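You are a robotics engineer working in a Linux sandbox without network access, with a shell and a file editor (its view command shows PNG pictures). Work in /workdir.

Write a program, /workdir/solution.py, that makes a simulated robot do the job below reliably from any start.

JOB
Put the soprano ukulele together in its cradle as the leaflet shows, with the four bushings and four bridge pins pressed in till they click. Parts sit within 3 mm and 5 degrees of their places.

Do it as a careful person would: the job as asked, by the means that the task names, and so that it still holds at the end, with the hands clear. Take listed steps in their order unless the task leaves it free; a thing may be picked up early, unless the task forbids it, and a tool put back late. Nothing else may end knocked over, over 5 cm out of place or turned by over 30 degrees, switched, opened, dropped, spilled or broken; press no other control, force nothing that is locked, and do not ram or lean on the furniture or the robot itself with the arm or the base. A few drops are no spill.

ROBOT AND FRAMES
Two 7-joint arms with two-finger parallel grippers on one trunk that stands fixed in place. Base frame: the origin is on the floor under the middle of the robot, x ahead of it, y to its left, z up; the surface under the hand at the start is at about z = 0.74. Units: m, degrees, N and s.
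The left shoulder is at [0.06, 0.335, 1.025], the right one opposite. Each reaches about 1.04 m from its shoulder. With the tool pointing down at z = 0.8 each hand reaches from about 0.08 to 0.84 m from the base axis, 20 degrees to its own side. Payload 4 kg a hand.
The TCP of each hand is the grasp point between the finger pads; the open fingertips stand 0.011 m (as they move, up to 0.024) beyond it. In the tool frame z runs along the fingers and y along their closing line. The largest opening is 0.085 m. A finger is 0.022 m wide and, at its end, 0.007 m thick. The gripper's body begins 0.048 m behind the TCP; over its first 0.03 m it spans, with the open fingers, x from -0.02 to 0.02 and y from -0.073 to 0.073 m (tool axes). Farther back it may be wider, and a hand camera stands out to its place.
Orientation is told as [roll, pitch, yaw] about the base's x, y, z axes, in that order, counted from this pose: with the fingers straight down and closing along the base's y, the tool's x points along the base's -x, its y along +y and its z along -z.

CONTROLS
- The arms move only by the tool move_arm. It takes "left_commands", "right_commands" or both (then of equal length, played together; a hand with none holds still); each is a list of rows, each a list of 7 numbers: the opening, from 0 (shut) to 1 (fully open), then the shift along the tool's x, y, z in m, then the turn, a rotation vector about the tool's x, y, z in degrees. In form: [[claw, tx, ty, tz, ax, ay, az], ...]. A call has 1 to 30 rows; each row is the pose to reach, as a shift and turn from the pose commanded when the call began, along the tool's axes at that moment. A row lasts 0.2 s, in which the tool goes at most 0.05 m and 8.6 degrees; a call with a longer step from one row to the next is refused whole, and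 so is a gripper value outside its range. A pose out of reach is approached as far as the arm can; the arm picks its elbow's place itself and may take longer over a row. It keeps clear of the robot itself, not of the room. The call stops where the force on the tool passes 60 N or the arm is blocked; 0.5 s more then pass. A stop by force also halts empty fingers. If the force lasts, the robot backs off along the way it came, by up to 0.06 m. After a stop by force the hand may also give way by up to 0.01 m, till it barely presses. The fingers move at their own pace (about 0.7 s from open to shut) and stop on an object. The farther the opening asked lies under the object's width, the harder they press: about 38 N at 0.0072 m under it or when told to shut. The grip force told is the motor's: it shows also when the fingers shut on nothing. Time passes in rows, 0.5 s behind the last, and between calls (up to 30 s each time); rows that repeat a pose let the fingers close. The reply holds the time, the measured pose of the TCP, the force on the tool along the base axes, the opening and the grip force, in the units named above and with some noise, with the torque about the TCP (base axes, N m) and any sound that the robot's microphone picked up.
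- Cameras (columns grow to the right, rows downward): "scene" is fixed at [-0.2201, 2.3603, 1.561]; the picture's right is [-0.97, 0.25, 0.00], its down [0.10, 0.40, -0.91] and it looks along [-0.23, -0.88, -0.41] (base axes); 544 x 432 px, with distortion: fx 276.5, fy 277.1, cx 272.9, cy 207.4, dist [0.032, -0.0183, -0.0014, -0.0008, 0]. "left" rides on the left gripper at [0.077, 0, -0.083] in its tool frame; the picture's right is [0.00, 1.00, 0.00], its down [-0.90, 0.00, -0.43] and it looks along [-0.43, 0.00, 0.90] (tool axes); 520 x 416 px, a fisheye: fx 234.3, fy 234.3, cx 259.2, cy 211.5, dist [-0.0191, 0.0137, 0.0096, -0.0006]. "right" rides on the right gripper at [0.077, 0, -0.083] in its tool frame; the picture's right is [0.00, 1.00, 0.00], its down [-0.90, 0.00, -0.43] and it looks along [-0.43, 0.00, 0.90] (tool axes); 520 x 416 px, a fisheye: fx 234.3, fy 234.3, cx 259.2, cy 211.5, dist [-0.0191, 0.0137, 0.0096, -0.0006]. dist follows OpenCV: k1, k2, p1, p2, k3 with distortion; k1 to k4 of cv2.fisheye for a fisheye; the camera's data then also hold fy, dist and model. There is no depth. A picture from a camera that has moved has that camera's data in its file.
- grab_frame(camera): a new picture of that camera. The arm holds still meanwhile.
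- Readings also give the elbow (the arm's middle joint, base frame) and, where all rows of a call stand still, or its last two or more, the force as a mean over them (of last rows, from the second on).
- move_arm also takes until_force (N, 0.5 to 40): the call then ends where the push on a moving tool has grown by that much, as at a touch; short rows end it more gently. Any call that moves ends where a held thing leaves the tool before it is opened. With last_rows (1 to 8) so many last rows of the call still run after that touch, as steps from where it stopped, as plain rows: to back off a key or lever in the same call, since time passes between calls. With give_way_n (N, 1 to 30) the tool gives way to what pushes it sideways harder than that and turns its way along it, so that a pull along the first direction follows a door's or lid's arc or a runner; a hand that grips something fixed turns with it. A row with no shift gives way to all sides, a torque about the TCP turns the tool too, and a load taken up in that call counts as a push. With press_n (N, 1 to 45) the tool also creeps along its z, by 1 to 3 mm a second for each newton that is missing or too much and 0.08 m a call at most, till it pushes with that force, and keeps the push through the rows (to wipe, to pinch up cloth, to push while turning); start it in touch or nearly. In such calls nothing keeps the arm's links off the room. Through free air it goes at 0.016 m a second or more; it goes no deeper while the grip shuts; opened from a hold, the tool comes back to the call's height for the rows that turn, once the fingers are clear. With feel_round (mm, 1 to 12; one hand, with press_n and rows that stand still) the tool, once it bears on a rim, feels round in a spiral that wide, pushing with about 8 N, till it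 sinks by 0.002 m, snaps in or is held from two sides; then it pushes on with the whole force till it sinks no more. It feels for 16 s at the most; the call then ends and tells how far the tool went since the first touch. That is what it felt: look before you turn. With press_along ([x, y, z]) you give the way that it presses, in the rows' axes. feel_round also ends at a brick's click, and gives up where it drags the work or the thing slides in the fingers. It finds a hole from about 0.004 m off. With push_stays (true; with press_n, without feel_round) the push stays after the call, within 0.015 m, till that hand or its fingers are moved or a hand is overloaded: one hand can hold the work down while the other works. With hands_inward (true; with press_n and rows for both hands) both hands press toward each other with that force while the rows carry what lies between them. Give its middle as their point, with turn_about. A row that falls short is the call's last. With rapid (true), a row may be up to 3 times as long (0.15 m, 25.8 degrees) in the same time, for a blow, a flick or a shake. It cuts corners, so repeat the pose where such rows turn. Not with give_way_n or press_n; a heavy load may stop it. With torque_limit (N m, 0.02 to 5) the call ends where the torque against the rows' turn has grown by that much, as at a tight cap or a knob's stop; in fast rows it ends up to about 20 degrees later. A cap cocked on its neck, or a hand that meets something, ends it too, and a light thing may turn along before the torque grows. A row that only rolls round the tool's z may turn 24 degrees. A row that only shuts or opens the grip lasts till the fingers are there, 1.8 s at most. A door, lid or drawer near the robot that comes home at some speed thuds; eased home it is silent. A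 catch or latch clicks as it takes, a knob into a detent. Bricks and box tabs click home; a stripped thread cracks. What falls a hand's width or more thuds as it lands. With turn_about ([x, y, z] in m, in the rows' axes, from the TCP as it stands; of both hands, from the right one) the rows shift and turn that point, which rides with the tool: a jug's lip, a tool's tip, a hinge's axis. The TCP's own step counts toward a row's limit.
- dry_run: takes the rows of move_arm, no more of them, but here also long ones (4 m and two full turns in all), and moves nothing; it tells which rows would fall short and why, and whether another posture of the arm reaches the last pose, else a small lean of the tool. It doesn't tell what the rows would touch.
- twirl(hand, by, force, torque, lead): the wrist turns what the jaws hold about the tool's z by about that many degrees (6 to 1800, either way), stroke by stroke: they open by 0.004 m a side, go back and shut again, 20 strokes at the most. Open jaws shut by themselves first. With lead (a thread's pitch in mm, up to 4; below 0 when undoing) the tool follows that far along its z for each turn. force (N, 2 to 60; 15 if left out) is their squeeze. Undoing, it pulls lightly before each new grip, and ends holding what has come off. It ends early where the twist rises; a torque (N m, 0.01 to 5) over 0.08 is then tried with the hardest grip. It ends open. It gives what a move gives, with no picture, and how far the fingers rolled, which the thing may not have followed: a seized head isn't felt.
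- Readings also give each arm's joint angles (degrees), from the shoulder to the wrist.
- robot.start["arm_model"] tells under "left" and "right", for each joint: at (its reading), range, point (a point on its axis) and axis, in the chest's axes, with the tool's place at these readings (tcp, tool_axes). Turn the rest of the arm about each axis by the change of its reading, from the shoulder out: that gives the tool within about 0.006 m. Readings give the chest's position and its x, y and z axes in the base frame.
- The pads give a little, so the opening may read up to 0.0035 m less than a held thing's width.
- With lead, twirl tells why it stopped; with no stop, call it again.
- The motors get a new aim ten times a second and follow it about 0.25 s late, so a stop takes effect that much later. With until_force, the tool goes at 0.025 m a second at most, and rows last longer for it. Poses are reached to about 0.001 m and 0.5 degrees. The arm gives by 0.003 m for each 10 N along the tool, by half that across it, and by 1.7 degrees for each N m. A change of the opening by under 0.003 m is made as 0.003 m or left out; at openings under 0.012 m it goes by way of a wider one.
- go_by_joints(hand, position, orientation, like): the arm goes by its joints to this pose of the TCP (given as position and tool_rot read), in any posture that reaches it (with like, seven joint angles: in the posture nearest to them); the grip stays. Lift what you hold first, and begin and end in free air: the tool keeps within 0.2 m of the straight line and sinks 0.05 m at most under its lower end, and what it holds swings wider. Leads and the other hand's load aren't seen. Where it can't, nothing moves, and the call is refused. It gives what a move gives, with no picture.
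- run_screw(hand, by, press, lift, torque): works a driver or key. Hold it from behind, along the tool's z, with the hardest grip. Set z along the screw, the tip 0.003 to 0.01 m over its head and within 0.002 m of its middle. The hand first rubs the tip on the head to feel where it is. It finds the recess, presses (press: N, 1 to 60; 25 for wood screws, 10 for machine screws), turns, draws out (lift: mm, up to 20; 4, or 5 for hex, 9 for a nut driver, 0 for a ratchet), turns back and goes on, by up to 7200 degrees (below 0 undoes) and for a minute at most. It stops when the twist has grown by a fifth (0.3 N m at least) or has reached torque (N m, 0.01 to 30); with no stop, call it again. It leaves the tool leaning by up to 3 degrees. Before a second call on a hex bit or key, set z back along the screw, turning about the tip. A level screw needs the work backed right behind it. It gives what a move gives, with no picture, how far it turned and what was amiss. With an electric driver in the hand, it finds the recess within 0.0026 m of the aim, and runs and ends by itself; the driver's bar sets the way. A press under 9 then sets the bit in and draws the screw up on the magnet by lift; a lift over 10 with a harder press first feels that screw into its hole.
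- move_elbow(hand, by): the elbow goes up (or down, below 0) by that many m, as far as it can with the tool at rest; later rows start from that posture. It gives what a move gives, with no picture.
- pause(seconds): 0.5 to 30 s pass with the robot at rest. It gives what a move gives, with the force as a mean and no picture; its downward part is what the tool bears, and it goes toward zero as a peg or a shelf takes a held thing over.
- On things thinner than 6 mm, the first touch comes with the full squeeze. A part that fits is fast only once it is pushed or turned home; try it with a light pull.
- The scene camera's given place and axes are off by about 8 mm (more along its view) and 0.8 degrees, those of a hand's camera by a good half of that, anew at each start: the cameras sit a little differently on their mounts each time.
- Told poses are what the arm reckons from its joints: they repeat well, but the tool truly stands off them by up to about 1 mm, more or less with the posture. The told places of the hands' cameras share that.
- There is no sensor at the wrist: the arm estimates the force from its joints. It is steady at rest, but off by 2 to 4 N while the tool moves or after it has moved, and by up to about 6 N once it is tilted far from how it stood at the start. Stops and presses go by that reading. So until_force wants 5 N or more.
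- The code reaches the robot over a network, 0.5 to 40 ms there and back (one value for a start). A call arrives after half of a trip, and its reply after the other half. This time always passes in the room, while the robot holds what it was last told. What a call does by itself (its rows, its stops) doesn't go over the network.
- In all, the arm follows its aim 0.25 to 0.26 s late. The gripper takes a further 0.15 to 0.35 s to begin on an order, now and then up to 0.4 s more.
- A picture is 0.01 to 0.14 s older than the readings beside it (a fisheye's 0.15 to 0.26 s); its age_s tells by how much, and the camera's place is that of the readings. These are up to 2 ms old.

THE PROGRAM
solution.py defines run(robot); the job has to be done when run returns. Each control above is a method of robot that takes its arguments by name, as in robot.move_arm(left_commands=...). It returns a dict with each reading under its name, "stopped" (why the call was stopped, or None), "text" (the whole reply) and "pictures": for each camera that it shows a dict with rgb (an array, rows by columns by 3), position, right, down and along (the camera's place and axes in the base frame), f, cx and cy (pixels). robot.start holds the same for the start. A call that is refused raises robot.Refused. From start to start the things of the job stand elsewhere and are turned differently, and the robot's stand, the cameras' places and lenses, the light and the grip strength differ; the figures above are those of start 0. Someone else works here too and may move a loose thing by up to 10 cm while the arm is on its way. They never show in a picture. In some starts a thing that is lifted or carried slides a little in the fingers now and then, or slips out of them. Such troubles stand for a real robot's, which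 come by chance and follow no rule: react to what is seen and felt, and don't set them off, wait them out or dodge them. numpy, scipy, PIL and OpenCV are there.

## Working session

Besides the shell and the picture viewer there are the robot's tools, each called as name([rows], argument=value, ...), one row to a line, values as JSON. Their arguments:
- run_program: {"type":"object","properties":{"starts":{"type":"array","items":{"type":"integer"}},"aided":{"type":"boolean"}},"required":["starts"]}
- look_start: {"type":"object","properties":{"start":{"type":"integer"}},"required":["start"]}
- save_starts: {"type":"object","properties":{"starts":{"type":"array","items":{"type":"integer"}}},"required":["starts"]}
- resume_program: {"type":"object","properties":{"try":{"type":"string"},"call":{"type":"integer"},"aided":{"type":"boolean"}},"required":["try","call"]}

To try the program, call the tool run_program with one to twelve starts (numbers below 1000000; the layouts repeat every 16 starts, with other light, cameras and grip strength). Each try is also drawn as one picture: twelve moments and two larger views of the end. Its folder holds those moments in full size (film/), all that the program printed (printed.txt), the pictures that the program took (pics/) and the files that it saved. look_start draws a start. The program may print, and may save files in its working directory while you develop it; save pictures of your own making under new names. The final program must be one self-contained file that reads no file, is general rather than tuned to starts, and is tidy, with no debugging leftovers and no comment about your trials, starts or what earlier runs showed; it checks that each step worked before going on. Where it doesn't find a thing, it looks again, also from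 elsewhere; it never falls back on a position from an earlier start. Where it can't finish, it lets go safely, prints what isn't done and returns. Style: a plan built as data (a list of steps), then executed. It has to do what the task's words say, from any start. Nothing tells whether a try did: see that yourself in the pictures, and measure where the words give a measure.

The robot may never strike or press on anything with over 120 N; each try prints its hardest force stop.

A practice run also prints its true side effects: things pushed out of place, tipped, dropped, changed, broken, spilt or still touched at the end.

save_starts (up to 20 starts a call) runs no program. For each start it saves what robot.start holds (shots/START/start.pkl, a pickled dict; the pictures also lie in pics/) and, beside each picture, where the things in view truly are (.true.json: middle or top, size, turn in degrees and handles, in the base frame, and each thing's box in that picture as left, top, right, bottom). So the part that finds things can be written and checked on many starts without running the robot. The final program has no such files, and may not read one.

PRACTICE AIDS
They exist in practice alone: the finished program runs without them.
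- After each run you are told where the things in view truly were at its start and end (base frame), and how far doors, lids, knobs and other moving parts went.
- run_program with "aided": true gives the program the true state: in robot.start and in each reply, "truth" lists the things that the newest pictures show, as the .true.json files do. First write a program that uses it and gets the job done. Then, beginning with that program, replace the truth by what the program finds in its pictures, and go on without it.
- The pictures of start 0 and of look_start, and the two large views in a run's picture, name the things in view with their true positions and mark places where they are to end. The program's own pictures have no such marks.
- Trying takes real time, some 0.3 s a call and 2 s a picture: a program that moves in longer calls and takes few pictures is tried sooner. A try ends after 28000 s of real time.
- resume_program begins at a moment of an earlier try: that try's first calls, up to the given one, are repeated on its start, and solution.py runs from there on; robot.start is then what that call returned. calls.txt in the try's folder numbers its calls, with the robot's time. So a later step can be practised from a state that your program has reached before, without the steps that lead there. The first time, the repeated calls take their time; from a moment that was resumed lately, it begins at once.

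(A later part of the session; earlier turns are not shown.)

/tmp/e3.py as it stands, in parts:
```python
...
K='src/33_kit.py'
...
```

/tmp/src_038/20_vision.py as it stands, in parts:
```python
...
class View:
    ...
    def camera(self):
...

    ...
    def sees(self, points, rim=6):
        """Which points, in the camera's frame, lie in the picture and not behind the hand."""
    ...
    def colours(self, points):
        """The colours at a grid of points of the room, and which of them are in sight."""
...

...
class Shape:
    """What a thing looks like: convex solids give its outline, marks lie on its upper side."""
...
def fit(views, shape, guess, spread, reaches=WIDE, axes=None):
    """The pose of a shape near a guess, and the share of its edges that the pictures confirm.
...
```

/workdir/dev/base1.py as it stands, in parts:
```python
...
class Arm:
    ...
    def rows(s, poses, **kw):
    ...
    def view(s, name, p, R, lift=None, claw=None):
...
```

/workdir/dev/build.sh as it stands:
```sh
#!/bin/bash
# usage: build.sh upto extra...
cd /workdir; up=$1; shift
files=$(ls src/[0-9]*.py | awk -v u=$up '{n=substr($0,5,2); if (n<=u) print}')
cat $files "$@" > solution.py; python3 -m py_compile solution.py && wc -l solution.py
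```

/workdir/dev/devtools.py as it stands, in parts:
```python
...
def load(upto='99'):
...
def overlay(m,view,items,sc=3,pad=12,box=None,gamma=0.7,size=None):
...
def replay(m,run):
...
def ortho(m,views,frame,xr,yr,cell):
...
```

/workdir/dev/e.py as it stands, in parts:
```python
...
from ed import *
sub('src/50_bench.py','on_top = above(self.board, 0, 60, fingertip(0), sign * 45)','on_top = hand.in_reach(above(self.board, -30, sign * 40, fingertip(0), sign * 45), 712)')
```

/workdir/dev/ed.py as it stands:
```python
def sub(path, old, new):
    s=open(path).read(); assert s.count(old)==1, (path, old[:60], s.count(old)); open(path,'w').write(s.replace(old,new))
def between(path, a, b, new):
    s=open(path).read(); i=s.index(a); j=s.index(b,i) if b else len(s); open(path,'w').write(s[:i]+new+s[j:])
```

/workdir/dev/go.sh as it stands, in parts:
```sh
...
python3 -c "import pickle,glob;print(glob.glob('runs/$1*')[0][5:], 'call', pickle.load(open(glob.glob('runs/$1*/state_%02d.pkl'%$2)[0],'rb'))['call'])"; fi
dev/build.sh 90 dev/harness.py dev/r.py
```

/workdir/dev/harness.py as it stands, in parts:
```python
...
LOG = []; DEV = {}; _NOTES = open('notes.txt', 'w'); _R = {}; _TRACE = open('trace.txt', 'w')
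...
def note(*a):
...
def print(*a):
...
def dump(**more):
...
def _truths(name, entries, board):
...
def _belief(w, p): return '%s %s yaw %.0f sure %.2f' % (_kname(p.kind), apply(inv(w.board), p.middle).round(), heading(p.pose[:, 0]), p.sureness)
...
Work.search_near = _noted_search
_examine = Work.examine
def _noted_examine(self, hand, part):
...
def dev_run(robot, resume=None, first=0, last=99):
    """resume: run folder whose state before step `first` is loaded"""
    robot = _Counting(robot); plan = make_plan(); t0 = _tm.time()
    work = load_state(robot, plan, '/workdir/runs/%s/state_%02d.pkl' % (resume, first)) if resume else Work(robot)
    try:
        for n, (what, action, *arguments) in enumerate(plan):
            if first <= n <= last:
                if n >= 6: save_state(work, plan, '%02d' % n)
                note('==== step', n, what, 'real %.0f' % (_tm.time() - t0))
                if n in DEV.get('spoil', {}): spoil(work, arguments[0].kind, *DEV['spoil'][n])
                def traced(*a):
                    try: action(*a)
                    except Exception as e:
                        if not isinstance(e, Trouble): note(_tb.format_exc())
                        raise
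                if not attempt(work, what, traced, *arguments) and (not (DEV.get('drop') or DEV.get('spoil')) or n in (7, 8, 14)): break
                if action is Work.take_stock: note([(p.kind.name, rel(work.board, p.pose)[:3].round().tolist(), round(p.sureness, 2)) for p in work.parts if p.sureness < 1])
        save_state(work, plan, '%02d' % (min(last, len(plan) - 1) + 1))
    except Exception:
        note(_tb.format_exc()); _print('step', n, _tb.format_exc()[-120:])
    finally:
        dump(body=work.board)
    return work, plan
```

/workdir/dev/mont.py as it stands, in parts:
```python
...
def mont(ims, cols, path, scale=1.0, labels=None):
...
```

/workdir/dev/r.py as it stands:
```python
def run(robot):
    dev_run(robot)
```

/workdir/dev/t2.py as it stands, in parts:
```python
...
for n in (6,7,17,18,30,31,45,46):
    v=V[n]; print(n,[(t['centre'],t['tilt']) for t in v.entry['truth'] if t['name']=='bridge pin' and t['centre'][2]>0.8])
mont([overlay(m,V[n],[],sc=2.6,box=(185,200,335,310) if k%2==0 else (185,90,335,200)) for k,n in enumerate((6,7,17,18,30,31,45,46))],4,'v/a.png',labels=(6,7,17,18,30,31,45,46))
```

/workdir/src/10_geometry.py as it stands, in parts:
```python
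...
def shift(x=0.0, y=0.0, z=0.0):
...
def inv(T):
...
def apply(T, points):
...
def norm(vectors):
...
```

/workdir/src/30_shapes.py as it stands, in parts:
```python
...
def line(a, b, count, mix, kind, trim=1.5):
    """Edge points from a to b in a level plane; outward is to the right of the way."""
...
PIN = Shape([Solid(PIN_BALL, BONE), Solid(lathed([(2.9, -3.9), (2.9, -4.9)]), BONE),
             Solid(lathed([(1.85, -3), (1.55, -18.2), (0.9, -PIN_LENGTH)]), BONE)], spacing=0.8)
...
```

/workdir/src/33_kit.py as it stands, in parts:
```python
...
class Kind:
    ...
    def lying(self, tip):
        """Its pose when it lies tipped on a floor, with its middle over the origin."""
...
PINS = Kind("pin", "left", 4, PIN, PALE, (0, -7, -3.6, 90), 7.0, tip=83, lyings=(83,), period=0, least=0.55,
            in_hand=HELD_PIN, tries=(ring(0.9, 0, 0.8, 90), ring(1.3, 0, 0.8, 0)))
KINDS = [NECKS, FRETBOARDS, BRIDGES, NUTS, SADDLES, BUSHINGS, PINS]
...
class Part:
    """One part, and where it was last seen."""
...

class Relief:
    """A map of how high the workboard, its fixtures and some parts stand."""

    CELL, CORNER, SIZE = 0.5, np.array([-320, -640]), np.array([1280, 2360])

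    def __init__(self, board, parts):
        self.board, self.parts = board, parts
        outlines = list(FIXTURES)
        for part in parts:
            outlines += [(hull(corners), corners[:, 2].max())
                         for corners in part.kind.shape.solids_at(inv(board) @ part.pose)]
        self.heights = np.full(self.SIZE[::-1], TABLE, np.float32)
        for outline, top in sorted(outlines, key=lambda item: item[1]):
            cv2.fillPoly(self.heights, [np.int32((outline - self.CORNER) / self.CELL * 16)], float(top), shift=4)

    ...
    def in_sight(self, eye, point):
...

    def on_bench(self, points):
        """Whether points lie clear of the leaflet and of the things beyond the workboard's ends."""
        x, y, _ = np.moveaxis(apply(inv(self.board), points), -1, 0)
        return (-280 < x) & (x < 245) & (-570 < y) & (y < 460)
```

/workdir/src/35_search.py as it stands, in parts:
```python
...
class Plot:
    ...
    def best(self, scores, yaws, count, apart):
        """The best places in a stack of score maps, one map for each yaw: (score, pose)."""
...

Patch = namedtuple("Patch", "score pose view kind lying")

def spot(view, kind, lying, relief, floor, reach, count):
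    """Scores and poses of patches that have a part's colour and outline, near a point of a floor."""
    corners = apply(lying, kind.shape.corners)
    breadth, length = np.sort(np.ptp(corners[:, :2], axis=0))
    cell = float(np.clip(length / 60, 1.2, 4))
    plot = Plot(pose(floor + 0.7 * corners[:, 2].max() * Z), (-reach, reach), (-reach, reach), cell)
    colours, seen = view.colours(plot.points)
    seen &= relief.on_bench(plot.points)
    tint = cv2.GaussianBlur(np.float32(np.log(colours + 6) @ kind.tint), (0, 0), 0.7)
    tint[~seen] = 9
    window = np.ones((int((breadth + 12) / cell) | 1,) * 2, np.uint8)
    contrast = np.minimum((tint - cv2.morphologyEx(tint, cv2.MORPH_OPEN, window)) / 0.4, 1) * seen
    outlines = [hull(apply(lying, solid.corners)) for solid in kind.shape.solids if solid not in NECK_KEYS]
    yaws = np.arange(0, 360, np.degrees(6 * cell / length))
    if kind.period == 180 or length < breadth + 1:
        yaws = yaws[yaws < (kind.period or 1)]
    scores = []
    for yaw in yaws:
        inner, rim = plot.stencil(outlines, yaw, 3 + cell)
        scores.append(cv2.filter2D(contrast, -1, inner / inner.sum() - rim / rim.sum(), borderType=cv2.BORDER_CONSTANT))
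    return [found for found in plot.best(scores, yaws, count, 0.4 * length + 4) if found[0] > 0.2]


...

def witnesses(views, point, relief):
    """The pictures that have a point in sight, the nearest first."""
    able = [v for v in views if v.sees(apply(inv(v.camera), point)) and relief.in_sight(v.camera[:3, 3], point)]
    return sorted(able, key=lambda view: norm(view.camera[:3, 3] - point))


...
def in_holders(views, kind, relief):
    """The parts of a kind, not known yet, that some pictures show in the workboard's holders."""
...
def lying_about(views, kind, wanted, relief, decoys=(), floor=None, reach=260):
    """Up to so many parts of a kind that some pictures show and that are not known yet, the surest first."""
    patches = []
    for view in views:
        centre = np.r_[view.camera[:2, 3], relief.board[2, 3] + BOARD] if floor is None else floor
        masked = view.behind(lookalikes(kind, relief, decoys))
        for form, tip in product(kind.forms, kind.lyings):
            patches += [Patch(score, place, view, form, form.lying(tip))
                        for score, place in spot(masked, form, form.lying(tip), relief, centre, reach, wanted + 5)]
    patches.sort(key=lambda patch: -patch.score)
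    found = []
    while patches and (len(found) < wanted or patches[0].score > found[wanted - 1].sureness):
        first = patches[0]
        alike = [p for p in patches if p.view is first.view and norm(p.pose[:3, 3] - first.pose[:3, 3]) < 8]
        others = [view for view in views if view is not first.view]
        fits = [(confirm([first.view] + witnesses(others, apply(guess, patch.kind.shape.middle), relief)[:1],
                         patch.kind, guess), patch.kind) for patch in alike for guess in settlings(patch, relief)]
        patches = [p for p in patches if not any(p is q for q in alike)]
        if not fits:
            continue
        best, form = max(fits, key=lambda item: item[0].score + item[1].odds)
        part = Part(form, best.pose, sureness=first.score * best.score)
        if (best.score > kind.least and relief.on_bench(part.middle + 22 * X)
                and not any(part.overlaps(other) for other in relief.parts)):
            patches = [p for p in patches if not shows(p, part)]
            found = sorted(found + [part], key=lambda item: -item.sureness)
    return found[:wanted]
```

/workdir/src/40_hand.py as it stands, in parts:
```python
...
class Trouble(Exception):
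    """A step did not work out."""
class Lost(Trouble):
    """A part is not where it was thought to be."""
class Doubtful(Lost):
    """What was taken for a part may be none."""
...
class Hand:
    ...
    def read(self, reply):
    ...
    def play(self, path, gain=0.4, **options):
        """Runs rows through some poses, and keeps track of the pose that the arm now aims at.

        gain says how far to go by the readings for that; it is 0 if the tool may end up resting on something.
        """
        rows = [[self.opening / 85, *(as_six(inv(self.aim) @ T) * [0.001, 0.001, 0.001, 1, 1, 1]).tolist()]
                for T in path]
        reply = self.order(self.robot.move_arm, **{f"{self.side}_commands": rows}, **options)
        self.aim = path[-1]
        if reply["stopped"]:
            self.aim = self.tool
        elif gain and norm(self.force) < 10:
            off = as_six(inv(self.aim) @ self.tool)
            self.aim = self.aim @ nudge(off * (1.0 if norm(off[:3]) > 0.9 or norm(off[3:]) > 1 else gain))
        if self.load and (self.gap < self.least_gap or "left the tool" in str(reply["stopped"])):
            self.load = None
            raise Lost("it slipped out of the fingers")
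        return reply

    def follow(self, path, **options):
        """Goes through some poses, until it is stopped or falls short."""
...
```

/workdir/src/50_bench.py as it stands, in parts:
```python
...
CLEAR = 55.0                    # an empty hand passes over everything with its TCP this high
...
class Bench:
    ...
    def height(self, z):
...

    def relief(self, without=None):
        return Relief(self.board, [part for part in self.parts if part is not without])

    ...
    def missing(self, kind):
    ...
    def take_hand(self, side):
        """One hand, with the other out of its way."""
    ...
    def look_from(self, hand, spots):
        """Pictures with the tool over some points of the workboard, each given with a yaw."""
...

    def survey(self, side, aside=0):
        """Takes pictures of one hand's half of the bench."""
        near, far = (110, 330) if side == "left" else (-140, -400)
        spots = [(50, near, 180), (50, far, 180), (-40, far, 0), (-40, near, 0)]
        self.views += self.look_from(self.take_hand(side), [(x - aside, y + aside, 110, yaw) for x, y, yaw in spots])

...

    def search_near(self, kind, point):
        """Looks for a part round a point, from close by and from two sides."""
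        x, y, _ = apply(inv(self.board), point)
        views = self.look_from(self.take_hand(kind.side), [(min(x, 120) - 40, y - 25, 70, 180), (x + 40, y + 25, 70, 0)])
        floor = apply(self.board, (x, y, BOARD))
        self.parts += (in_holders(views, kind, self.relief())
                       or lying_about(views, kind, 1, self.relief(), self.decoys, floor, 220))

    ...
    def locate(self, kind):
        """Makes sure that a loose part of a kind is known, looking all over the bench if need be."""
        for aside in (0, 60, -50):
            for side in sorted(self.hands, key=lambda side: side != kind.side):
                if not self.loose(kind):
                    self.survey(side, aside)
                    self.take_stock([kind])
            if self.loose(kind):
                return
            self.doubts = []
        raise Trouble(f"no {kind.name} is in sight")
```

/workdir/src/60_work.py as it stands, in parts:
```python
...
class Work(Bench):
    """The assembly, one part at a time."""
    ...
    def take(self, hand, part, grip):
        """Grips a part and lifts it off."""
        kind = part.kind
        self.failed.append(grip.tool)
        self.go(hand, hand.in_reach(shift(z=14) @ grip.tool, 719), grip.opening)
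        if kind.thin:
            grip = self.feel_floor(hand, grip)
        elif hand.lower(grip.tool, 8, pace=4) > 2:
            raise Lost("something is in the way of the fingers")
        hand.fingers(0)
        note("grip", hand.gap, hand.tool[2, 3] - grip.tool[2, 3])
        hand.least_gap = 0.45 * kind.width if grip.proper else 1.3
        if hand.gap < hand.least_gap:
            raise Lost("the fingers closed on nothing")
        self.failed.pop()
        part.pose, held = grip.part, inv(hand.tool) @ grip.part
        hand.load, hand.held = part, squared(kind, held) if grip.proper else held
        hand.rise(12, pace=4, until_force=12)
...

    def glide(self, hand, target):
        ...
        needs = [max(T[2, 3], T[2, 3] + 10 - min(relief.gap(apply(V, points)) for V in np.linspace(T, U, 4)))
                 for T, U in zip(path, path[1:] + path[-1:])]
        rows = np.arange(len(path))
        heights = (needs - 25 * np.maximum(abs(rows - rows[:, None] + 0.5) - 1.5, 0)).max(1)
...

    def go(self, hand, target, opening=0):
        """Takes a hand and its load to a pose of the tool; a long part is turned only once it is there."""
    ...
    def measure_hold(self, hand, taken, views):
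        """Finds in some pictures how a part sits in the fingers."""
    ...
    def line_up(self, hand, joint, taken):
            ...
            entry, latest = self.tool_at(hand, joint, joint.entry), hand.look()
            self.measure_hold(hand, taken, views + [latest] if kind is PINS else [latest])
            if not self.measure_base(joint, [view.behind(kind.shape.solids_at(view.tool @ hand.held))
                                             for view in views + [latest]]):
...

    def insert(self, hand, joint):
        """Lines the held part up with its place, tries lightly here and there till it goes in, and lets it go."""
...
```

```bash
cd /workdir; python3 - <<'E'
import sys; sys.path.insert(0,'dev')
from ed import *
p='src/60_work.py'
sub(p,'''            self.measure_hold(hand, taken, views + [latest] if kind is PINS else [latest])
''','''            if kind is not PINS:        # a pin's point does not show against the bridge
                self.measure_hold(hand, taken, [latest])
''')
p='src/40_hand.py'
sub(p,'''        self.aim = path[-1]
        if reply["stopped"]:''','''        sinking, self.aim = path[-1][2, 3] < self.aim[2, 3] + 2, path[-1]
        if reply["stopped"]:''')
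sub(p,'''            raise Lost("it slipped out of the fingers")
''','''            raise Lost("it slipped out of the fingers")
        if sinking and "leant on" in reply["text"]:
            raise Trouble(f"the {self.side} arm touches something")
''')
from devtools import *
m=load(); ims=[]
for run in ('041_start11','041_start13','041_start12'):
    V,more=replay(m,run); B=more['body']
    vs=[v for v in V[:16]]
    im=ortho(m,vs,B@m.shift(z=m.TABLE),(-350,450),(-900,950),1.25)
    im=np.ascontiguousarray(np.rot90(im)[:, ::-1])
    for y in range(-900,950,100): cv2.putText(im,str(y),(int((950-y)/1.25),12),0,0.4,(255,255,0)); cv2.line(im,(int((950-y)/1.25),0),(int((950-y)/1.25),20),(255,255,0))
    for x in range(-300,450,100): cv2.putText(im,str(x),(2,int((450-x)/1.25)),0,0.4,(255,255,0))
    ims.append(im)
cv2.imwrite('v/a.png',np.vstack(ims[:2])[:,:,::-1]); print(ims[0].shape)
E
```

```text
(640, 1480, 3)
```

View /workdir/v/a.png

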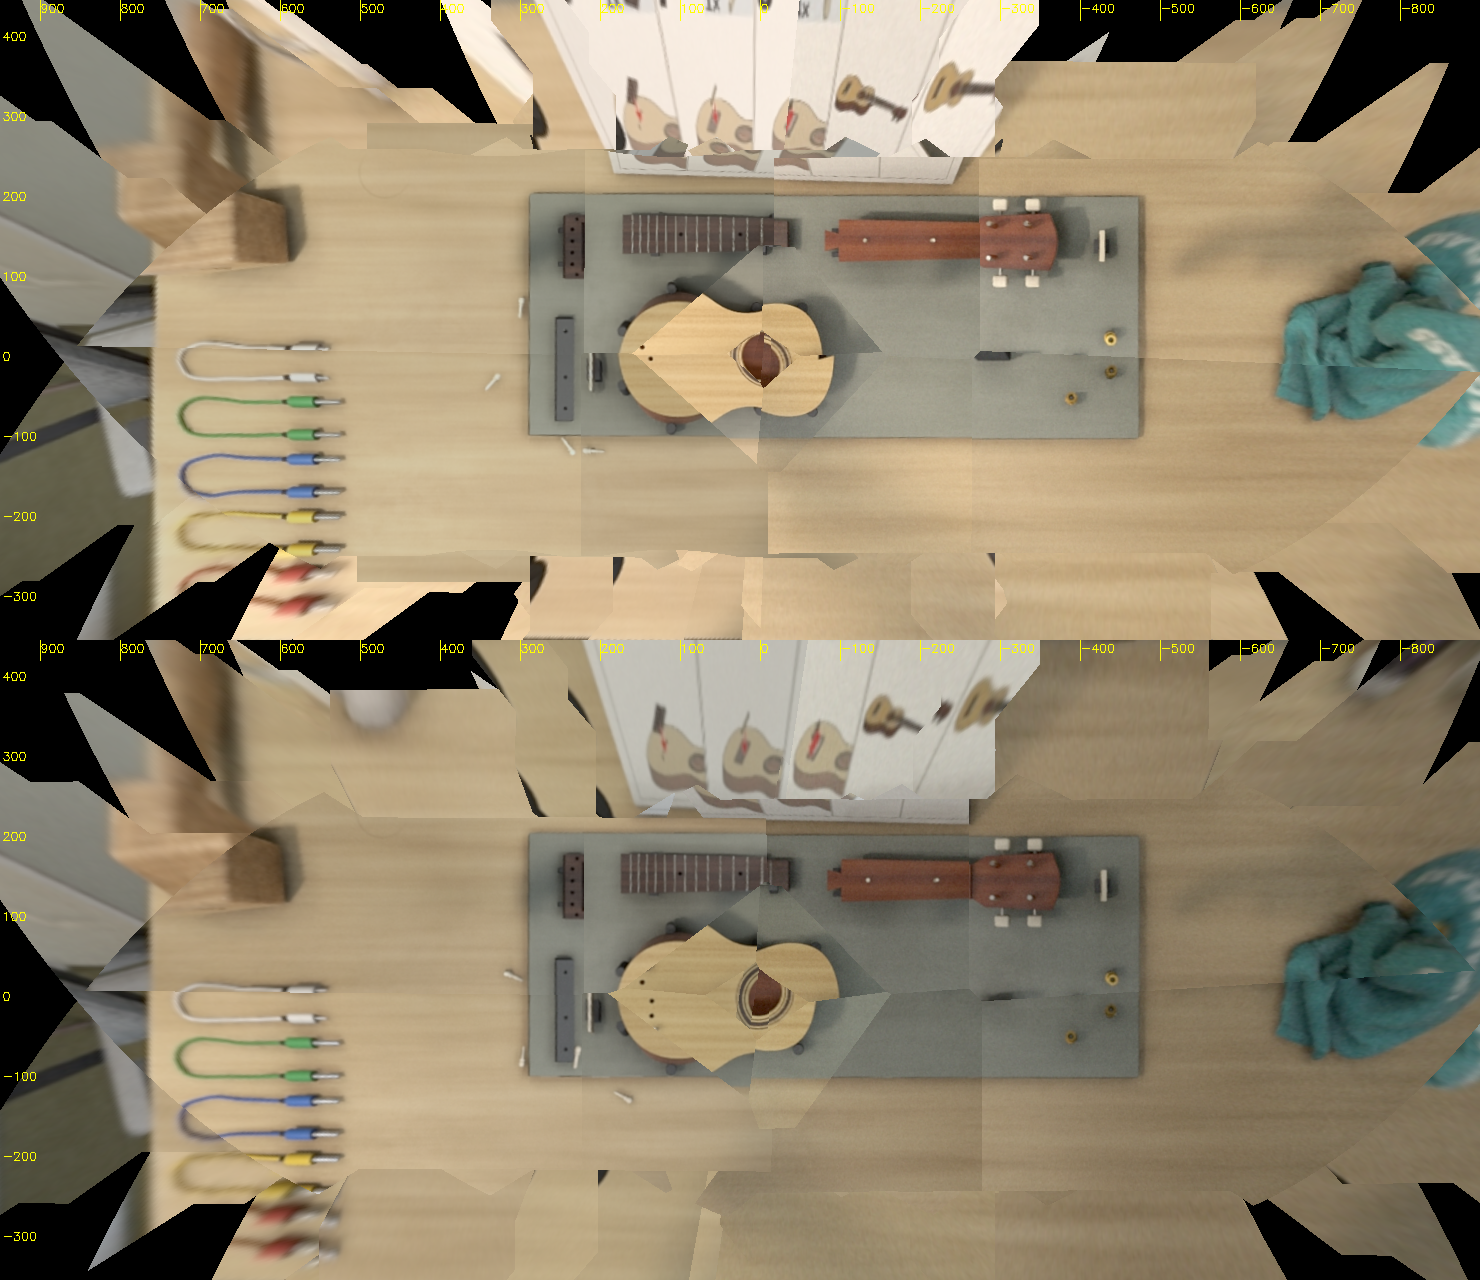

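```bash
cd /workdir; cat > dev/t_pins.py <<'E'
import sys,glob,re; sys.path.insert(0,'dev')
from devtools import *
m=load(); rows=[]; ims=[]; labs=[]
for f in sorted(glob.glob('runs/039*/log.pkl')+glob.glob('runs/04*/log.pkl')):
    run=f.split('/')[1]; V,more=replay(m,'/workdir/'+f)
    for n,v in enumerate(V):
        for tag,name,T,G in v.entry.get('fits',[]):
            if tag=='examine' and name=='pin':
                c=m.apply(T,m.PIN.middle); d=min([np.linalg.norm(np.array(t['centre'])*1000-c) for t in v.entry['truth'] if t['name']=='bridge pin'] or [99])
                s=m.fit([v],m.PIN,T,[0]*6,(2,)).score
                ball=m.fit([v],m.Shape(m.PIN.solids[:1],spacing=0.8),T,[0]*6,(2,)).score
                line=m.apply(T,[(0,0,z) for z in np.arange(-19,2,1.)])
                side=np.cross(T[:3,2],m.Z); col=lambda P:v.colours(P[None])[0][0]
                b=np.log(col(line)[:,2]+6); l=np.log(col(line+7*side)[:,2]+6); r=np.log(col(line-7*side)[:,2]+6)
                con=b-np.maximum(l,r); ends=np.log(col(m.apply(T,[(0,0,7),(0,0,-25)]))[:,2]+6)
                rows.append((run,n,d<5,s,ball,np.median(con),np.percentile(con,20),np.median(b)-ends.max(),*np.median(col(line),0)))
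pickle.dump(rows,open('/tmp/pinrows.pkl','wb'))
R=np.array([r[3:] for r in rows if r[2]]); print('real',len(R)); print(np.percentile(R,[0,3,10,50,100],axis=0))
for r in rows:
    if not r[2]: print(r[0],r[1],np.array(r[3:]))
E
python3 dev/t_pins.py
```

```text
real 187
[[  0.6    0.3    0.2    0.04  -0.02  99.11  94.    78.02]
 [  0.73   0.48   0.36   0.28   0.33 118.33 111.16  95.11]
 [  0.8    0.59   0.42   0.39   0.4  126.42 121.35 105.14]
 [  0.89   0.77   0.54   0.5    0.52 178.01 168.5  144.75]
 [  0.99   1.     0.86   0.73   0.97 264.66 282.04 258.6 ]]
039_start10 128 [ 0.3   0.15 -0.03 -0.11 -0.18 51.12 52.19 50.73]
039_start7 95 [ 0.09  0.   -0.08 -0.11 -0.07 94.54 96.2  87.94]
041_start11 110 [  0.58   0.29   1.28   1.26   0.05 194.68 190.66 166.99]
041_start11 117 [  0.62   0.24   1.22   1.19   0.02 195.34 188.02 161.12]
041_start11 118 [  0.62   0.29   0.7    0.69   0.01 200.8  198.83 175.23]
041_start11 123 [  0.64   0.19   0.68   0.63   0.09 197.02 191.29 164.92]
041_start11 126 [ 0.4   0.23  0.02 -0.   -0.24 76.52 77.55 74.88]
041_start11 129 [  0.6    0.19   0.64   0.63   0.03 201.49 203.23 176.44]
041_start11 132 [ 0.35  0.35 -0.04 -0.06 -0.25 72.11 72.36 69.91]
041_start11 135 [  0.53   0.1    0.43   0.38   0.17 130.18 126.52 109.87]
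041_start11 146 [  0.58   0.27   0.56   0.54  -0.03 181.34 173.83 150.38]
041_start11 151 [ 0.24  0.14 -0.14 -0.22 -0.12 74.43 73.08 61.74]
041_start11 162 [  0.58   0.07   0.66   0.59   0.14 149.61 145.39 127.7 ]
041_start11 167 [  0.53   0.17   0.68   0.66   0.05 201.49 200.05 180.12]
041_start11 170 [  0.54   0.16   0.56   0.53   0.03 187.05 177.67 153.08]
041_start11 177 [  0.32   0.05   1.02  -0.05  -0.32 149.49 132.06 121.96]
041_start11 180 [  0.58   0.13   0.71   0.64   0.09 196.23 188.91 163.36]
041_start11 181 [  0.56   0.13   0.66   0.61  -0.01 196.75 190.71 167.14]
041_start11 192 [  0.55   0.13   0.64   0.63   0.   201.49 206.57 182.21]
041_start11 193 [  0.54   0.1    0.68   0.59  -0.06 193.88 185.93 161.51]
041_start11 194 [  0.55   0.17   0.67   0.66  -0.02 201.49 198.62 173.09]
041_start11 205 [  0.62   0.26   0.59   0.56  -0.07 201.49 196.66 169.03]
041_start11 206 [  0.63   0.17   0.6    0.57   0.04 188.92 179.7  154.29]
041_start11 217 [  0.6    0.07   0.67   0.62   0.26 201.49 197.   174.4 ]
041_start2 74 [  0.13   0.04  -0.02  -0.04  -0.09 101.9  101.16  87.73]
```

```bash
cd /workdir; python3 - <<'E'
import pickle,numpy as np
np.set_printoptions(precision=2,suppress=True)
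rows=pickle.load(open('/tmp/pinrows.pkl','rb'))
for r in sorted([r for r in rows if r[2]],key=lambda r:r[3]+r[4])[:8]: print(r[0],r[1],np.array(r[3:]))
E
sed -n '/step 6/,/step 8/p' runs/041_start5/notes.txt | cut -c1-300; n=$(grep -m1 "did not get" runs/041_start5/notes.txt | awk '{print $1}'); awk -v n=$n '$1>=n-6 && $1<=n+3' runs/041_start5/trace.txt | cut -c1-200
```

```text
041_start8 93 [  0.67   0.3    0.24   0.13   0.34 172.76 159.76 136.37]
039_start2 105 [ 0.72  0.35  0.62  0.57  0.55 99.92 96.6  82.64]
041_start12 79 [  0.79   0.39   0.56   0.53   0.57 170.94 161.89 138.98]
039_start7 83 [  0.6    0.58   0.65   0.61   0.4  132.63 127.07 109.08]
041_start0 99 [  0.82   0.42   0.66   0.64   0.6  234.98 229.47 203.73]
039_start7 125 [  0.75   0.5    0.61   0.58   0.51 149.59 142.85 125.27]
039_start7 140 [  0.78   0.5    0.37   0.28   0.24 128.64 121.52 105.35]
039_start4 80 [  0.85   0.44   0.5    0.41   0.51 160.5  153.15 130.99]
  66  109.5 ==== step 6 make way for the neck real 120
  66  109.5 ==== step 7 fit the neck real 120
  70  133.8 examine neck [-0.48  0.11  0.47  0.2  -0.03 -0.13] [0.92] #16
  73  137.7 examine neck [ 0.36  1.81  0.39 -0.12 -0.22 -0.02] [0.92 0.9 ] #17
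  73  137.7 BELIEF neck [ 167. -268.  -37.] yaw -180 sure 0.45 truth ((168, -267, -38), (180, 4)) #17
  76  143.1 grip 37.20 1.14
  80  154.3    > right hand out of reach, approached as far as the arm can: row 2 (row 2: joint 4 at its end (1 is at the shoulder); short by 0.015 m and 0.0 degrees)
  80  154.3 PRINT The neck: the right hand did not get where it was sent.
  80  154.3 TROUBLE [   7.5  -202.76   63.09  123.95  123.72  -23.49]
  90  168.2 examine neck [ 2.34 19.25  0.67  0.38  0.12 -0.45] [0.42] #18
  90  168.2 BELIEF neck [-183. -243.  -46.] yaw 0 sure 0.45 truth ((-182, -243, -51), (-1, 4)) #18
  90  168.2 PRINT The neck: it is not where it was seen.
  90  168.2 TROUBLE [-183.82 -268.98   10.83 -126.93 -126.9    -0.19]
  99  183.4 SEARCH ['neck [-182. -242.  -51.] yaw -1 sure 0.38'] truth {(-182, -243, -51): (-1, 4)} #20 real 10
 102  190.3 examine neck [-0.06 -0.25 -0.12 -0.12 -0.02 -0.08] [0.72] #21
 105  193.3 examine neck [ 0.47  0.04  0.07 -0.03 -0.15 -0.09] [0.59 0.76] #22
 105  193.3 BELIEF neck [-182. -243.  -51.] yaw -1 sure 0.38 truth ((-182, -243, -51), (-1, 4)) #22
 108  198.2 grip 38.00 0.11
 112  203.8 hold neck [ 0.28  0.07 -0.05 -0.04  0.2  -0.36] [0.95] #23
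 118  209.3 hold neck [ 0.27  0.1  -0.07 -0.1   0.27 -0.37] [0.95] #24
 118  209.3 base body [-0.08 -0.31 -0.09  0.   -0.    0.  ] [1. 0.] #24
 122  213.3 poised [-0.12 -0.58  0.15  0.09 -0.12 -0.05] 1247.20
 123  219.8 lowered 0 0 0 0.26 [-1.  -0.1  3.7] [ 0.09  0.12 -0.26  0.09 -0.02 -0.05]
 132  228.0 base body [ 0.23  0.2   0.08 -0.05 -0.01 -0.02] [1.   0.88] #26
 132  228.0 inspect neck [0.02 0.5  0.81 0.3  0.32 0.06] [0.89 0.95] #26
 132  228.0 misfit 0.58 0.15 0.44
 132  228.0 ==== step 8 fit the fretboard real 192
  74  140.3 move_ r rows 4 open 50.0  | pos [ 797.4 -127.2  807.5] rot [-8.4 -8.9 91.1] gap 50.0 grip 0 F [ 0.  -1.3  1.1] elb 1157 j [ 15  72  11  27 -18  72 -97]
  75  141.8 move_ r rows 5 open 50.0 {'until_force': 8} | pos [ 797.8 -127.3  793.2] rot [-8.3 -8.9 91.6] gap 50.0 grip 0 F [0.6 0.5 1.7] elb 1150 j [ 15  73  11  28 -18  71 -97]
  76  143.1 move_ r rows 2 open 0.0  | pos [ 798.6 -127.1  794.5] rot [-8.4 -8.8 91.7] gap 37.2 grip 43 F [3.5 0.6 2.1] elb 1150 j [ 15  73  11  27 -18  71 -97]
  77  144.6 move_ r rows 5 open 0.0 {'until_force': 12} | pos [ 797.4 -127.4  805.1] rot [-8.3 -8.8 91.6] gap 37.2 grip 43 F [-1.   0.  -1.6] elb 1155 j [ 15  72  11  27 -18  72 -97]
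  78  146.9 move_ r rows 8 open 0.0  | pos [681.2 -18.  871.4] rot [-8.3 -8.8 91.6] gap 37.2 grip 43 F [ 1.4  0.3 -1.7] elb 1274 j [  29   54   12   56  -16   61 -105]
  79  153.1 move_ r rows 27 open 0.0  | pos [624.3 -50.9 871.3] rot [ -8.7 -13.1 -88.9] gap 37.2 grip 43 F [ 0.7  0.3 -2.5] elb 1184 j [ 28  68  -9  25  15 101  59]
  80  154.3 move_ r rows 7 open 0.0  | pos [640.5 -41.4 870.6] rot [ -8.6 -13.1 -88.9] gap 37.2 grip 43 F [ 0.9 -0.4 -0.2] elb 1111 j [ 30  78  -7   1  15 114  63]
  81  155.6 move_ r rows 3 open 0.0  | pos [618.5 -54.5 896. ] rot [ -8.7 -13.1 -89. ] gap 37.2 grip 42 F [ 0.9  1.  -2. ] elb 1201 j [ 28  65  -6  26  12 103  60]
  82  158.3 move_ r rows 9 open 0.0  | pos [453.  -59.5 822.5] rot [ -8.6 -13.  -89. ] gap 37.2 grip 43 F [ 1.8 -0.4 -1.1] elb 1311 j [33 47 -8 81 12 68 45]
  83  159.8 move_ r rows 5 open 0.0  | pos [453.4 -59.4 797. ] rot [ -8.6 -13.  -89. ] gap 37.2 grip 43 F [-0.1  1.4  0.4] elb 1299 j [33 50 -8 82 12 65 44]
```

```bash
cd /workdir; python3 - <<'E'
import sys; sys.path.insert(0,'dev')
from ed import *
p='src/33_kit.py'
sub(p,'''class Relief:
    """A map of how high the workboard, its fixtures and some parts stand."""
''','''# Ranges of x and y: what lies clear of the leaflet and of the things beyond the workboard's ends, and all the table.
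WORKSPACE, TABLETOP = ((-280, 245), (-570, 460)), ((-400, 245), (-680, 760))


class Relief:
    """A map of how high the workboard, its fixtures and some parts stand in a zone of the table."""
''')
sub(p,'''    def __init__(self, board, parts):
        self.board, self.parts = board, parts
''','''    def __init__(self, board, parts, zone=WORKSPACE):
        self.board, self.parts, self.zone = board, parts, np.array(zone)
''')
between(p,'    def on_bench(self, points):',None,'''    def covers(self, points):
        """Whether points lie in its zone."""
        flat = apply(inv(self.board), points)[..., :2]
        return ((self.zone[:, 0] < flat) & (flat < self.zone[:, 1])).all(-1)
''')
p='src/35_search.py'
sub(p,'seen &= relief.on_bench(plot.points)','seen &= relief.covers(plot.points)')
sub(p,'"score pose view kind lying")','"score pose view masked kind lying")')
sub(p,'Patch(score, place, view, form, form.lying(tip))','Patch(score, place, view, masked, form, form.lying(tip))')
sub(p,'''        if (best.score > kind.least and relief.on_bench(part.middle + 22 * X)
''','''        if (best.score > kind.least and relief.covers(part.middle + 22 * X) and witnesses([first.masked], part.middle)
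''')
sub(p,'''def witnesses(views, point, relief):
    """The pictures that have a point in sight, the nearest first."""
    able = [v for v in views if v.sees(apply(inv(v.camera), point)) and relief.in_sight(v.camera[:3, 3], point)]
''','''def witnesses(views, point, relief):
    """The pictures that have a point in sight, the nearest first."""
    able = [v for v in views if v.sees(apply(inv(v.camera), point)) and relief.in_sight(v.camera[:3, 3], point)]
''')
sub(p,'and witnesses([first.masked], part.middle)\n','\n                and first.masked.sees(apply(inv(first.view.camera), part.middle))\n')
s=open(p).read().replace('22 * X) \n','22 * X)\n'); open(p,'w').write(s)
p='src/50_bench.py'
sub(p,'''    def relief(self, without=None):
        return Relief(self.board, [part for part in self.parts if part is not without])''','''    def relief(self, without=None, zone=WORKSPACE):
        return Relief(self.board, [part for part in self.parts if part is not without], zone)''')
between(p,'    def survey(self, side, aside=0):','    def search_near','''    def survey(self, side, aside=0, zone=WORKSPACE):
        """Takes pictures of one hand's half of a zone."""
        near, far, end = (110, 330, 520) if side == "left" else (-140, -400, -520)
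        spots = [(50, near, 180), (50, far, 180), (-40, far, 0), (-40, near, 0)]
        if zone is TABLETOP:
            spots += [(-220, near, 0), (-220, far, 0), (-120, end, 0), (20, end, 0)]
        self.views += self.look_from(self.take_hand(side), [(x - aside, y + aside, 110, yaw) for x, y, yaw in spots])

    def take_stock(self, kinds=KINDS, zone=WORKSPACE):
        """Finds the parts that are not known yet in the pictures of the latest surveys."""
        for kind in kinds:
            self.parts += in_holders(self.views, kind, self.relief())[:self.missing(kind)]
        for kind in kinds:
            if self.missing(kind):
                self.parts += lying_about(self.views, kind, self.missing(kind), self.relief(zone=zone), self.decoys)
        self.views = []

''')
sub(p,'''                    self.survey(side, aside)
                    self.take_stock([kind])''','''                    self.survey(side, aside, TABLETOP)
                    self.take_stock([kind], TABLETOP)''')
sub(p,'looking all over the bench if need be','looking all over the table if need be')
p='src/60_work.py'
sub(p,'''                 for T, U in zip(path, path[1:] + path[-1:])]
''','''                 if relief.covers(T[:3, 3]) else max(T[2, 3], self.height(CLEAR))
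                 for T, U in zip(path, path[1:] + path[-1:])]
''')
sub(p,'''            raise Lost("the fingers closed on nothing")
''','''            raise Lost("the fingers closed on nothing")
        if grip.proper and abs(hand.gap - kind.width) > 0.3 + kind.width / 4:
            raise Doubtful("what the fingers closed on is not as wide as it")
''')
p='dev/harness.py'
sub(p,'''_examine = Work.examine''','''_stock = Work.take_stock
def _noted_stock(self, kinds=KINDS, zone=WORKSPACE):
    n = len(self.parts); k = len(self.views); _stock(self, kinds, zone)
    if len(kinds) == 1: note('STOCK', [_belief(self, p) for p in self.parts[n:]], 'truth', _truths(kinds[0].name, LOG[-k:], self.board), '#%d' % (len(LOG) - 1))
Work.take_stock = _noted_stock
_examine = Work.examine''')
E
grep -n on_bench src/*.py dev/*.py | head; grep -h " grip " runs/0[34]*/notes.txt | awk '{print $4}' | sort -n | awk '{printf "%d\n", $1+0.5}' | uniq -c | tr '\n' ';'; dev/go.sh 041_start11/ 19 22
```

```text
     12 0;     53 3;     51 5;      3 6;    213 7;      8 10;    127 12;     59 13;     60 25;     41 26;      3 35;      1 37;     42 38;     39 40;      1 41;      3 54;     21 72;      1 73;2025 solution.pybasename: extra operand ‘runs/041_start11/film.png’
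Try 'basename --help' for more information.
Traceback (most recent call last):
  File "<string>", line 1, in <module>
    import pickle,glob;print(glob.glob('runs/041_start11/*')[0][5:], 'call', pickle.load(open(glob.glob('runs/041_start11/*/state_%02d.pkl'%19)[0],'rb'))['call'])
                                                                                              ~~~~~~~~~~~~~~~~~~~~~~~~~~~~~~~~~~~~~~~~~~~~~~~~~^^^
IndexError: list index out of range
```

```bash
cd /workdir; cat > dev/go.sh <<'E'
#!/bin/bash
# usage: go.sh [run first [last [DEV]]]
cd /workdir
if [ -z "$1" ]; then printf 'def run(robot):\n    dev_run(robot)\n' > dev/r.py
else R=$(ls -d runs/$1* | head -1); [ -d runs/$1 ] && R=runs/$1; R=$(basename $R)
printf 'def run(robot):\n    DEV.update(%s)\n    dev_run(robot, "%s", %d, %d)\n' "${4:-dict()}" $R $2 ${3:-99} > dev/r.py
python3 -c "import pickle;print('$R', 'call', pickle.load(open('runs/$R/state_%02d.pkl'%$2,'rb'))['call'])"; fi
dev/build.sh 90 dev/harness.py dev/r.py
E
dev/go.sh 041_start11 19 22; sed -n '/^def lying_about/,$p' src/35_search.py
```

```text
041_start11 call 652
2025 solution.py
def lying_about(views, kind, wanted, relief, decoys=(), floor=None, reach=260):
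    """Up to so many parts of a kind that some pictures show and that are not known yet, the surest first."""
    patches = []
    for view in views:
        centre = np.r_[view.camera[:2, 3], relief.board[2, 3] + BOARD] if floor is None else floor
        masked = view.behind(lookalikes(kind, relief, decoys))
        for form, tip in product(kind.forms, kind.lyings):
            patches += [Patch(score, place, view, masked, form, form.lying(tip))
                        for score, place in spot(masked, form, form.lying(tip), relief, centre, reach, wanted + 5)]
    patches.sort(key=lambda patch: -patch.score)
    found = []
    while patches and (len(found) < wanted or patches[0].score > found[wanted - 1].sureness):
        first = patches[0]
        alike = [p for p in patches if p.view is first.view and norm(p.pose[:3, 3] - first.pose[:3, 3]) < 8]
        others = [view for view in views if view is not first.view]
        fits = [(confirm([first.view] + witnesses(others, apply(guess, patch.kind.shape.middle), relief)[:1],
                         patch.kind, guess), patch.kind) for patch in alike for guess in settlings(patch, relief)]
        patches = [p for p in patches if not any(p is q for q in alike)]
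        if not fits:
            continue
        best, form = max(fits, key=lambda item: item[0].score + item[1].odds)
        part = Part(form, best.pose, sureness=first.score * best.score)
        if (best.score > kind.least and relief.covers(part.middle + 22 * X)
                and first.masked.sees(apply(inv(first.view.camera), part.middle))
                and not any(part.overlaps(other) for other in relief.parts)):
            patches = [p for p in patches if not shows(p, part)]
            found = sorted(found + [part], key=lambda item: -item.sureness)
    return found[:wanted]
```

```bash
cd /workdir; python3 - <<'E'
import sys; sys.path.insert(0,'dev')
from ed import *
sub('src/35_search.py','and first.masked.sees(apply(inv(first.view.camera), part.middle))','and (kind.long or first.masked.sees(apply(inv(first.view.camera), part.middle)))')
E
dev/go.sh 041_start11 19 22
```

```text
041_start11 call 652
2025 solution.py
```

resume_program(try="041_start11", call=652, aided=true)

```text
start 11: the program ran to its end; ended at 1109 s after 101 calls; force stops 0; side effects: none; picture: runs/042_start11/film.png
truly, at the start (base frame, m): ukulele neck middle [0.728, -0.175, 0.779], turned -90.0 degrees; fretboard middle [0.735, 0.121, 0.765], turned -90.0 degrees; bone nut middle [0.725, -0.365, 0.766], turned -90.0 degrees; bridge middle [0.72, 0.3, 0.765], turned -90.0 degrees; bone saddle middle [0.56, 0.26, 0.766], turned -90.0 degrees; tuner bushing middle [0.53, -0.33, 0.764], turned -90.0 degrees; tuner bushing middle [0.56, -0.375, 0.764], turned -90.0 degrees; tuner bushing middle [0.59, -0.33, 0.764], turned -90.0 degrees; tuner bushing middle [0.62, -0.375, 0.764], turned -90.0 degrees; soprano ukulele body middle [0.583,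 0.105, 0.784], turned -90.0 degrees; ukulele workboard middle [0.635, -0.03, 0.767], turned -90.0 degrees
truly, at the end (base frame, m): ukulele neck middle [0.583, -0.139, 0.794], turned -90.0 degrees; fretboard middle [0.583, -0.077, 0.81], turned -90.0 degrees; bone nut middle [0.584, -0.186, 0.81], turned -90.0 degrees; bridge middle [0.583, 0.17, 0.812], turned -90.0 degrees; bone saddle middle [0.584, 0.162, 0.816], turned -89.0 degrees; bridge pin middle [0.564, 0.174, 0.812], turned 143.0 degrees; bridge pin middle [0.603, 0.175, 0.812], turned 79.0 degrees; bridge pin middle [0.59, 0.175, 0.812], turned 85.0 degrees; bridge pin middle [0.577, 0.174, 0.812], turned 74.0 degrees; tuner bushing middle [0.599, -0.218, 0.808], turned -90.0 degrees; tuner bushing middle [0.567, -0.218, 0.808], turned -90.0 degrees; tuner bushing middle [0.599, -0.253, 0.808], turned -90.0 degrees; tuner bushing middle [0.567, -0.253, 0.808], turned -21.0 degrees; blue plug middle [0.415, 0.613, 0.747], turned 36.0 degrees; yellow plug middle [0.385, 0.613, 0.747], turned 168.0 degrees; blue plug middle [0.454, 0.613, 0.747], turned 169.0 degrees
```

```bash
cd /workdir; head -30 runs/042_start11/notes.txt | cut -c1-250; cat > dev/t_wide.py <<'E'
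import sys,time; sys.path.insert(0,'dev')
from devtools import *
m=load(); V,more=replay(m,'042_start11'); B=more['body']
d=pickle.load(open('runs/042_start11/state_19.pkl','rb')); K={k.name:k for k in m.KINDS}
parts=[m.Part(K[n],T,f) for n,T,f in d['parts']]
R=m.Relief(B,parts,m.TABLETOP); t=time.time()
F=m.lying_about(V[:8],m.PINS,8,R); print(time.time()-t)
for p in F: print(m.apply(m.inv(B),p.middle),'%.2f'%p.sureness)
v=V[8]; T=v.entry['fits'][0][2]
mont([overlay(m,v,[(m.PIN,T)],size=700,pad=70)]+[overlay(m,V[7],[(m.PIN,p.pose) for p in F],size=800,box=(0,0,519,415))],2,'v/a.png')
E
python3 dev/t_wide.py
```

```text
 653  958.1 ==== step 19 fit pin 4 real 0
 678  991.8 STOCK ['pin [-65. 536. -65.] yaw -35 sure 0.55'] truth {(-65, 535, -64): (228, 84), (22, 113, 5): (168, 0), (9, 113, 5): (174, 0), (-4, 113, 5): (162, 0)} #7
 681 1000.5 examine pin [ 0.18  0.01 -0.07  0.01  0.37  0.04] [0.77] #8
 681 1000.5 BELIEF pin [-65. 536. -65.] yaw -35 sure 0.55 truth ((-65, 535, -64), (228, 84)) #8
 687 1010.3 floor -0.27 [-1.3 -1.3  5.9]
 689 1012.6 grip 6.60 -0.00
 696 1024.5 hold pin [ 0.88 -0.21  0.    0.01 -2.7   0.31] [0.56 0.47] #10
 699 1029.2 elbow 1034.90 [-51.   89.3 -58.3  87.9 -22.1  53.7 126.2] [-0.7   0.35 -0.09 -0.06 -0.12 -0.02]
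 703 1032.1 base bridge [ 0.17 -1.68 -0.46  0.02  0.01 -0.18] [0.75 0.7  0.46] #11
 707 1036.3 poised [-0.13  0.36 -0.    0.12  0.32 -0.12] 1026.90
 708 1038.7 lowered 0 0.80 0 7.57 [-1.   1.5  1.8] [ 7.56  0.01 -0.44  0.12  0.01  0.02]
 709 1039.6 raised 10.47
 718 1050.3 base bridge [-0.33  1.1  -0.6   0.01  0.02  1.18] [0.72 0.69] #13
 721 1056.1 touch 4.83 0.00 [-1.8 -0.4  1.1]
 722 1061.2    > heard: snap
 722 1061.2 pushed 26 -0.37 0.00 [-4.4 -0.1  4.8] 29.30 True
 724 1063.3 ==== step 20 check the nut and the fretboard real 65
 734 1078.0 base neck [ 1.13 -0.2   0.04 -0.02  0.01 -0.02] [0.88 0.97] #15
 734 1078.0 inspect nut [ 0.32  0.05  0.95  0.14  0.75 -0.18] [1.   0.88] #15
 734 1078.0 misfit 0.25 0.95 0.78
 734 1078.0 inspect fretboard [-0.05 -0.39  0.5   0.    0.36  0.09] [0.6  0.61] #15
 734 1078.0 misfit 0.45 0.51 0.37
 734 1078.0 ==== step 21 check the bridge and the saddle real 72
 744 1094.9 base body [ 0.04 -0.02 -0.02  0.01  0.    0.  ] [0.87 0.93] #17
 744 1094.9 inspect bridge [ 0.86  0.08  0.85 -0.05 -0.42  0.27] [0.73 0.7 ] #17
 744 1094.9 misfit 0.89 0.85 0.50
 744 1094.9 inspect saddle [-0.02 -0.01 -0.22 -0.17  1.34  0.36] [1. 1.] #17
 744 1094.9 misfit 0.14 -0.22 1.40
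 744 1094.9 ==== step 22 take the hands away real 79
5.181967735290527
[-64.99 536.11 -65.18] 0.55
[ 16.87 600.52 -65.22] 0.47
[-23.79 601.18 -65.05] 0.46
[-24.68 636.03 -65.37] 0.45
[ 18.75 703.22 -65.55] 0.43
[ 17.91 653.6  -65.26] 0.43
[ 20.34 673.64 -65.5 ] 0.43
[ 17.07 615.62 -65.15] 0.42
```

View /workdir/v/a.png

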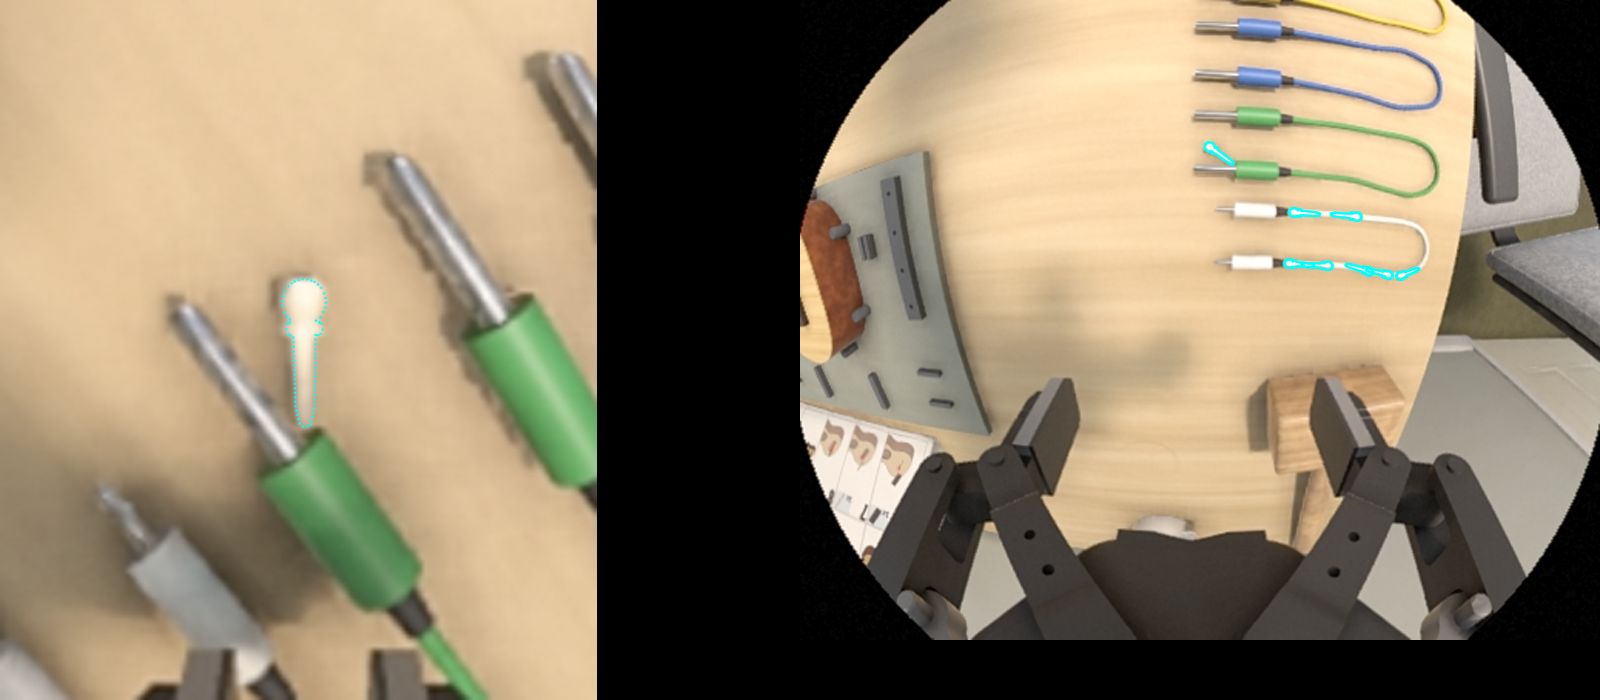

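```bash
cd /workdir; python3 - <<'E'
import sys; sys.path.insert(0,'dev')
from ed import *
sub('src/33_kit.py','''# Ranges of x and y: what lies clear of the leaflet and of the things beyond the workboard's ends, and all the table.
WORKSPACE, TABLETOP = ((-280, 245), (-570, 460)), ((-400, 245), (-680, 760))''','''# Ranges of x and y: the zone that is clear of the leaflet and the things beyond the workboard's ends, and a wider one.
WORKSPACE, TABLETOP = ((-280, 245), (-570, 460)), ((-400, 245), (-620, 575))''')
E
cat > dev/r_drop.py <<'E'
def run(robot):
    rng = np.random.default_rng(int(abs(sum(robot.start['left_position'])) * 1e4) + 1)
    DEV['drop'] = {k: [round(float(rng.uniform(0.15, 1.1)), 2)] for k in ('neck', 'fretboard', 'nut', 'bridge', 'saddle')}
    note('DROPS', DEV['drop'])
    dev_run(robot, None, 0, 15)
E
sed -i 's/if first <= n <= last:/if first <= n <= last and n not in DEV.get("skip", ()):/' dev/harness.py; sed -i "s/    note('DROPS'/    DEV['skip'] = (10, 11, 12, 13); note('DROPS'/" dev/r_drop.py; dev/build.sh 90 dev/harness.py dev/r_drop.py
```

```text
2027 solution.py
```

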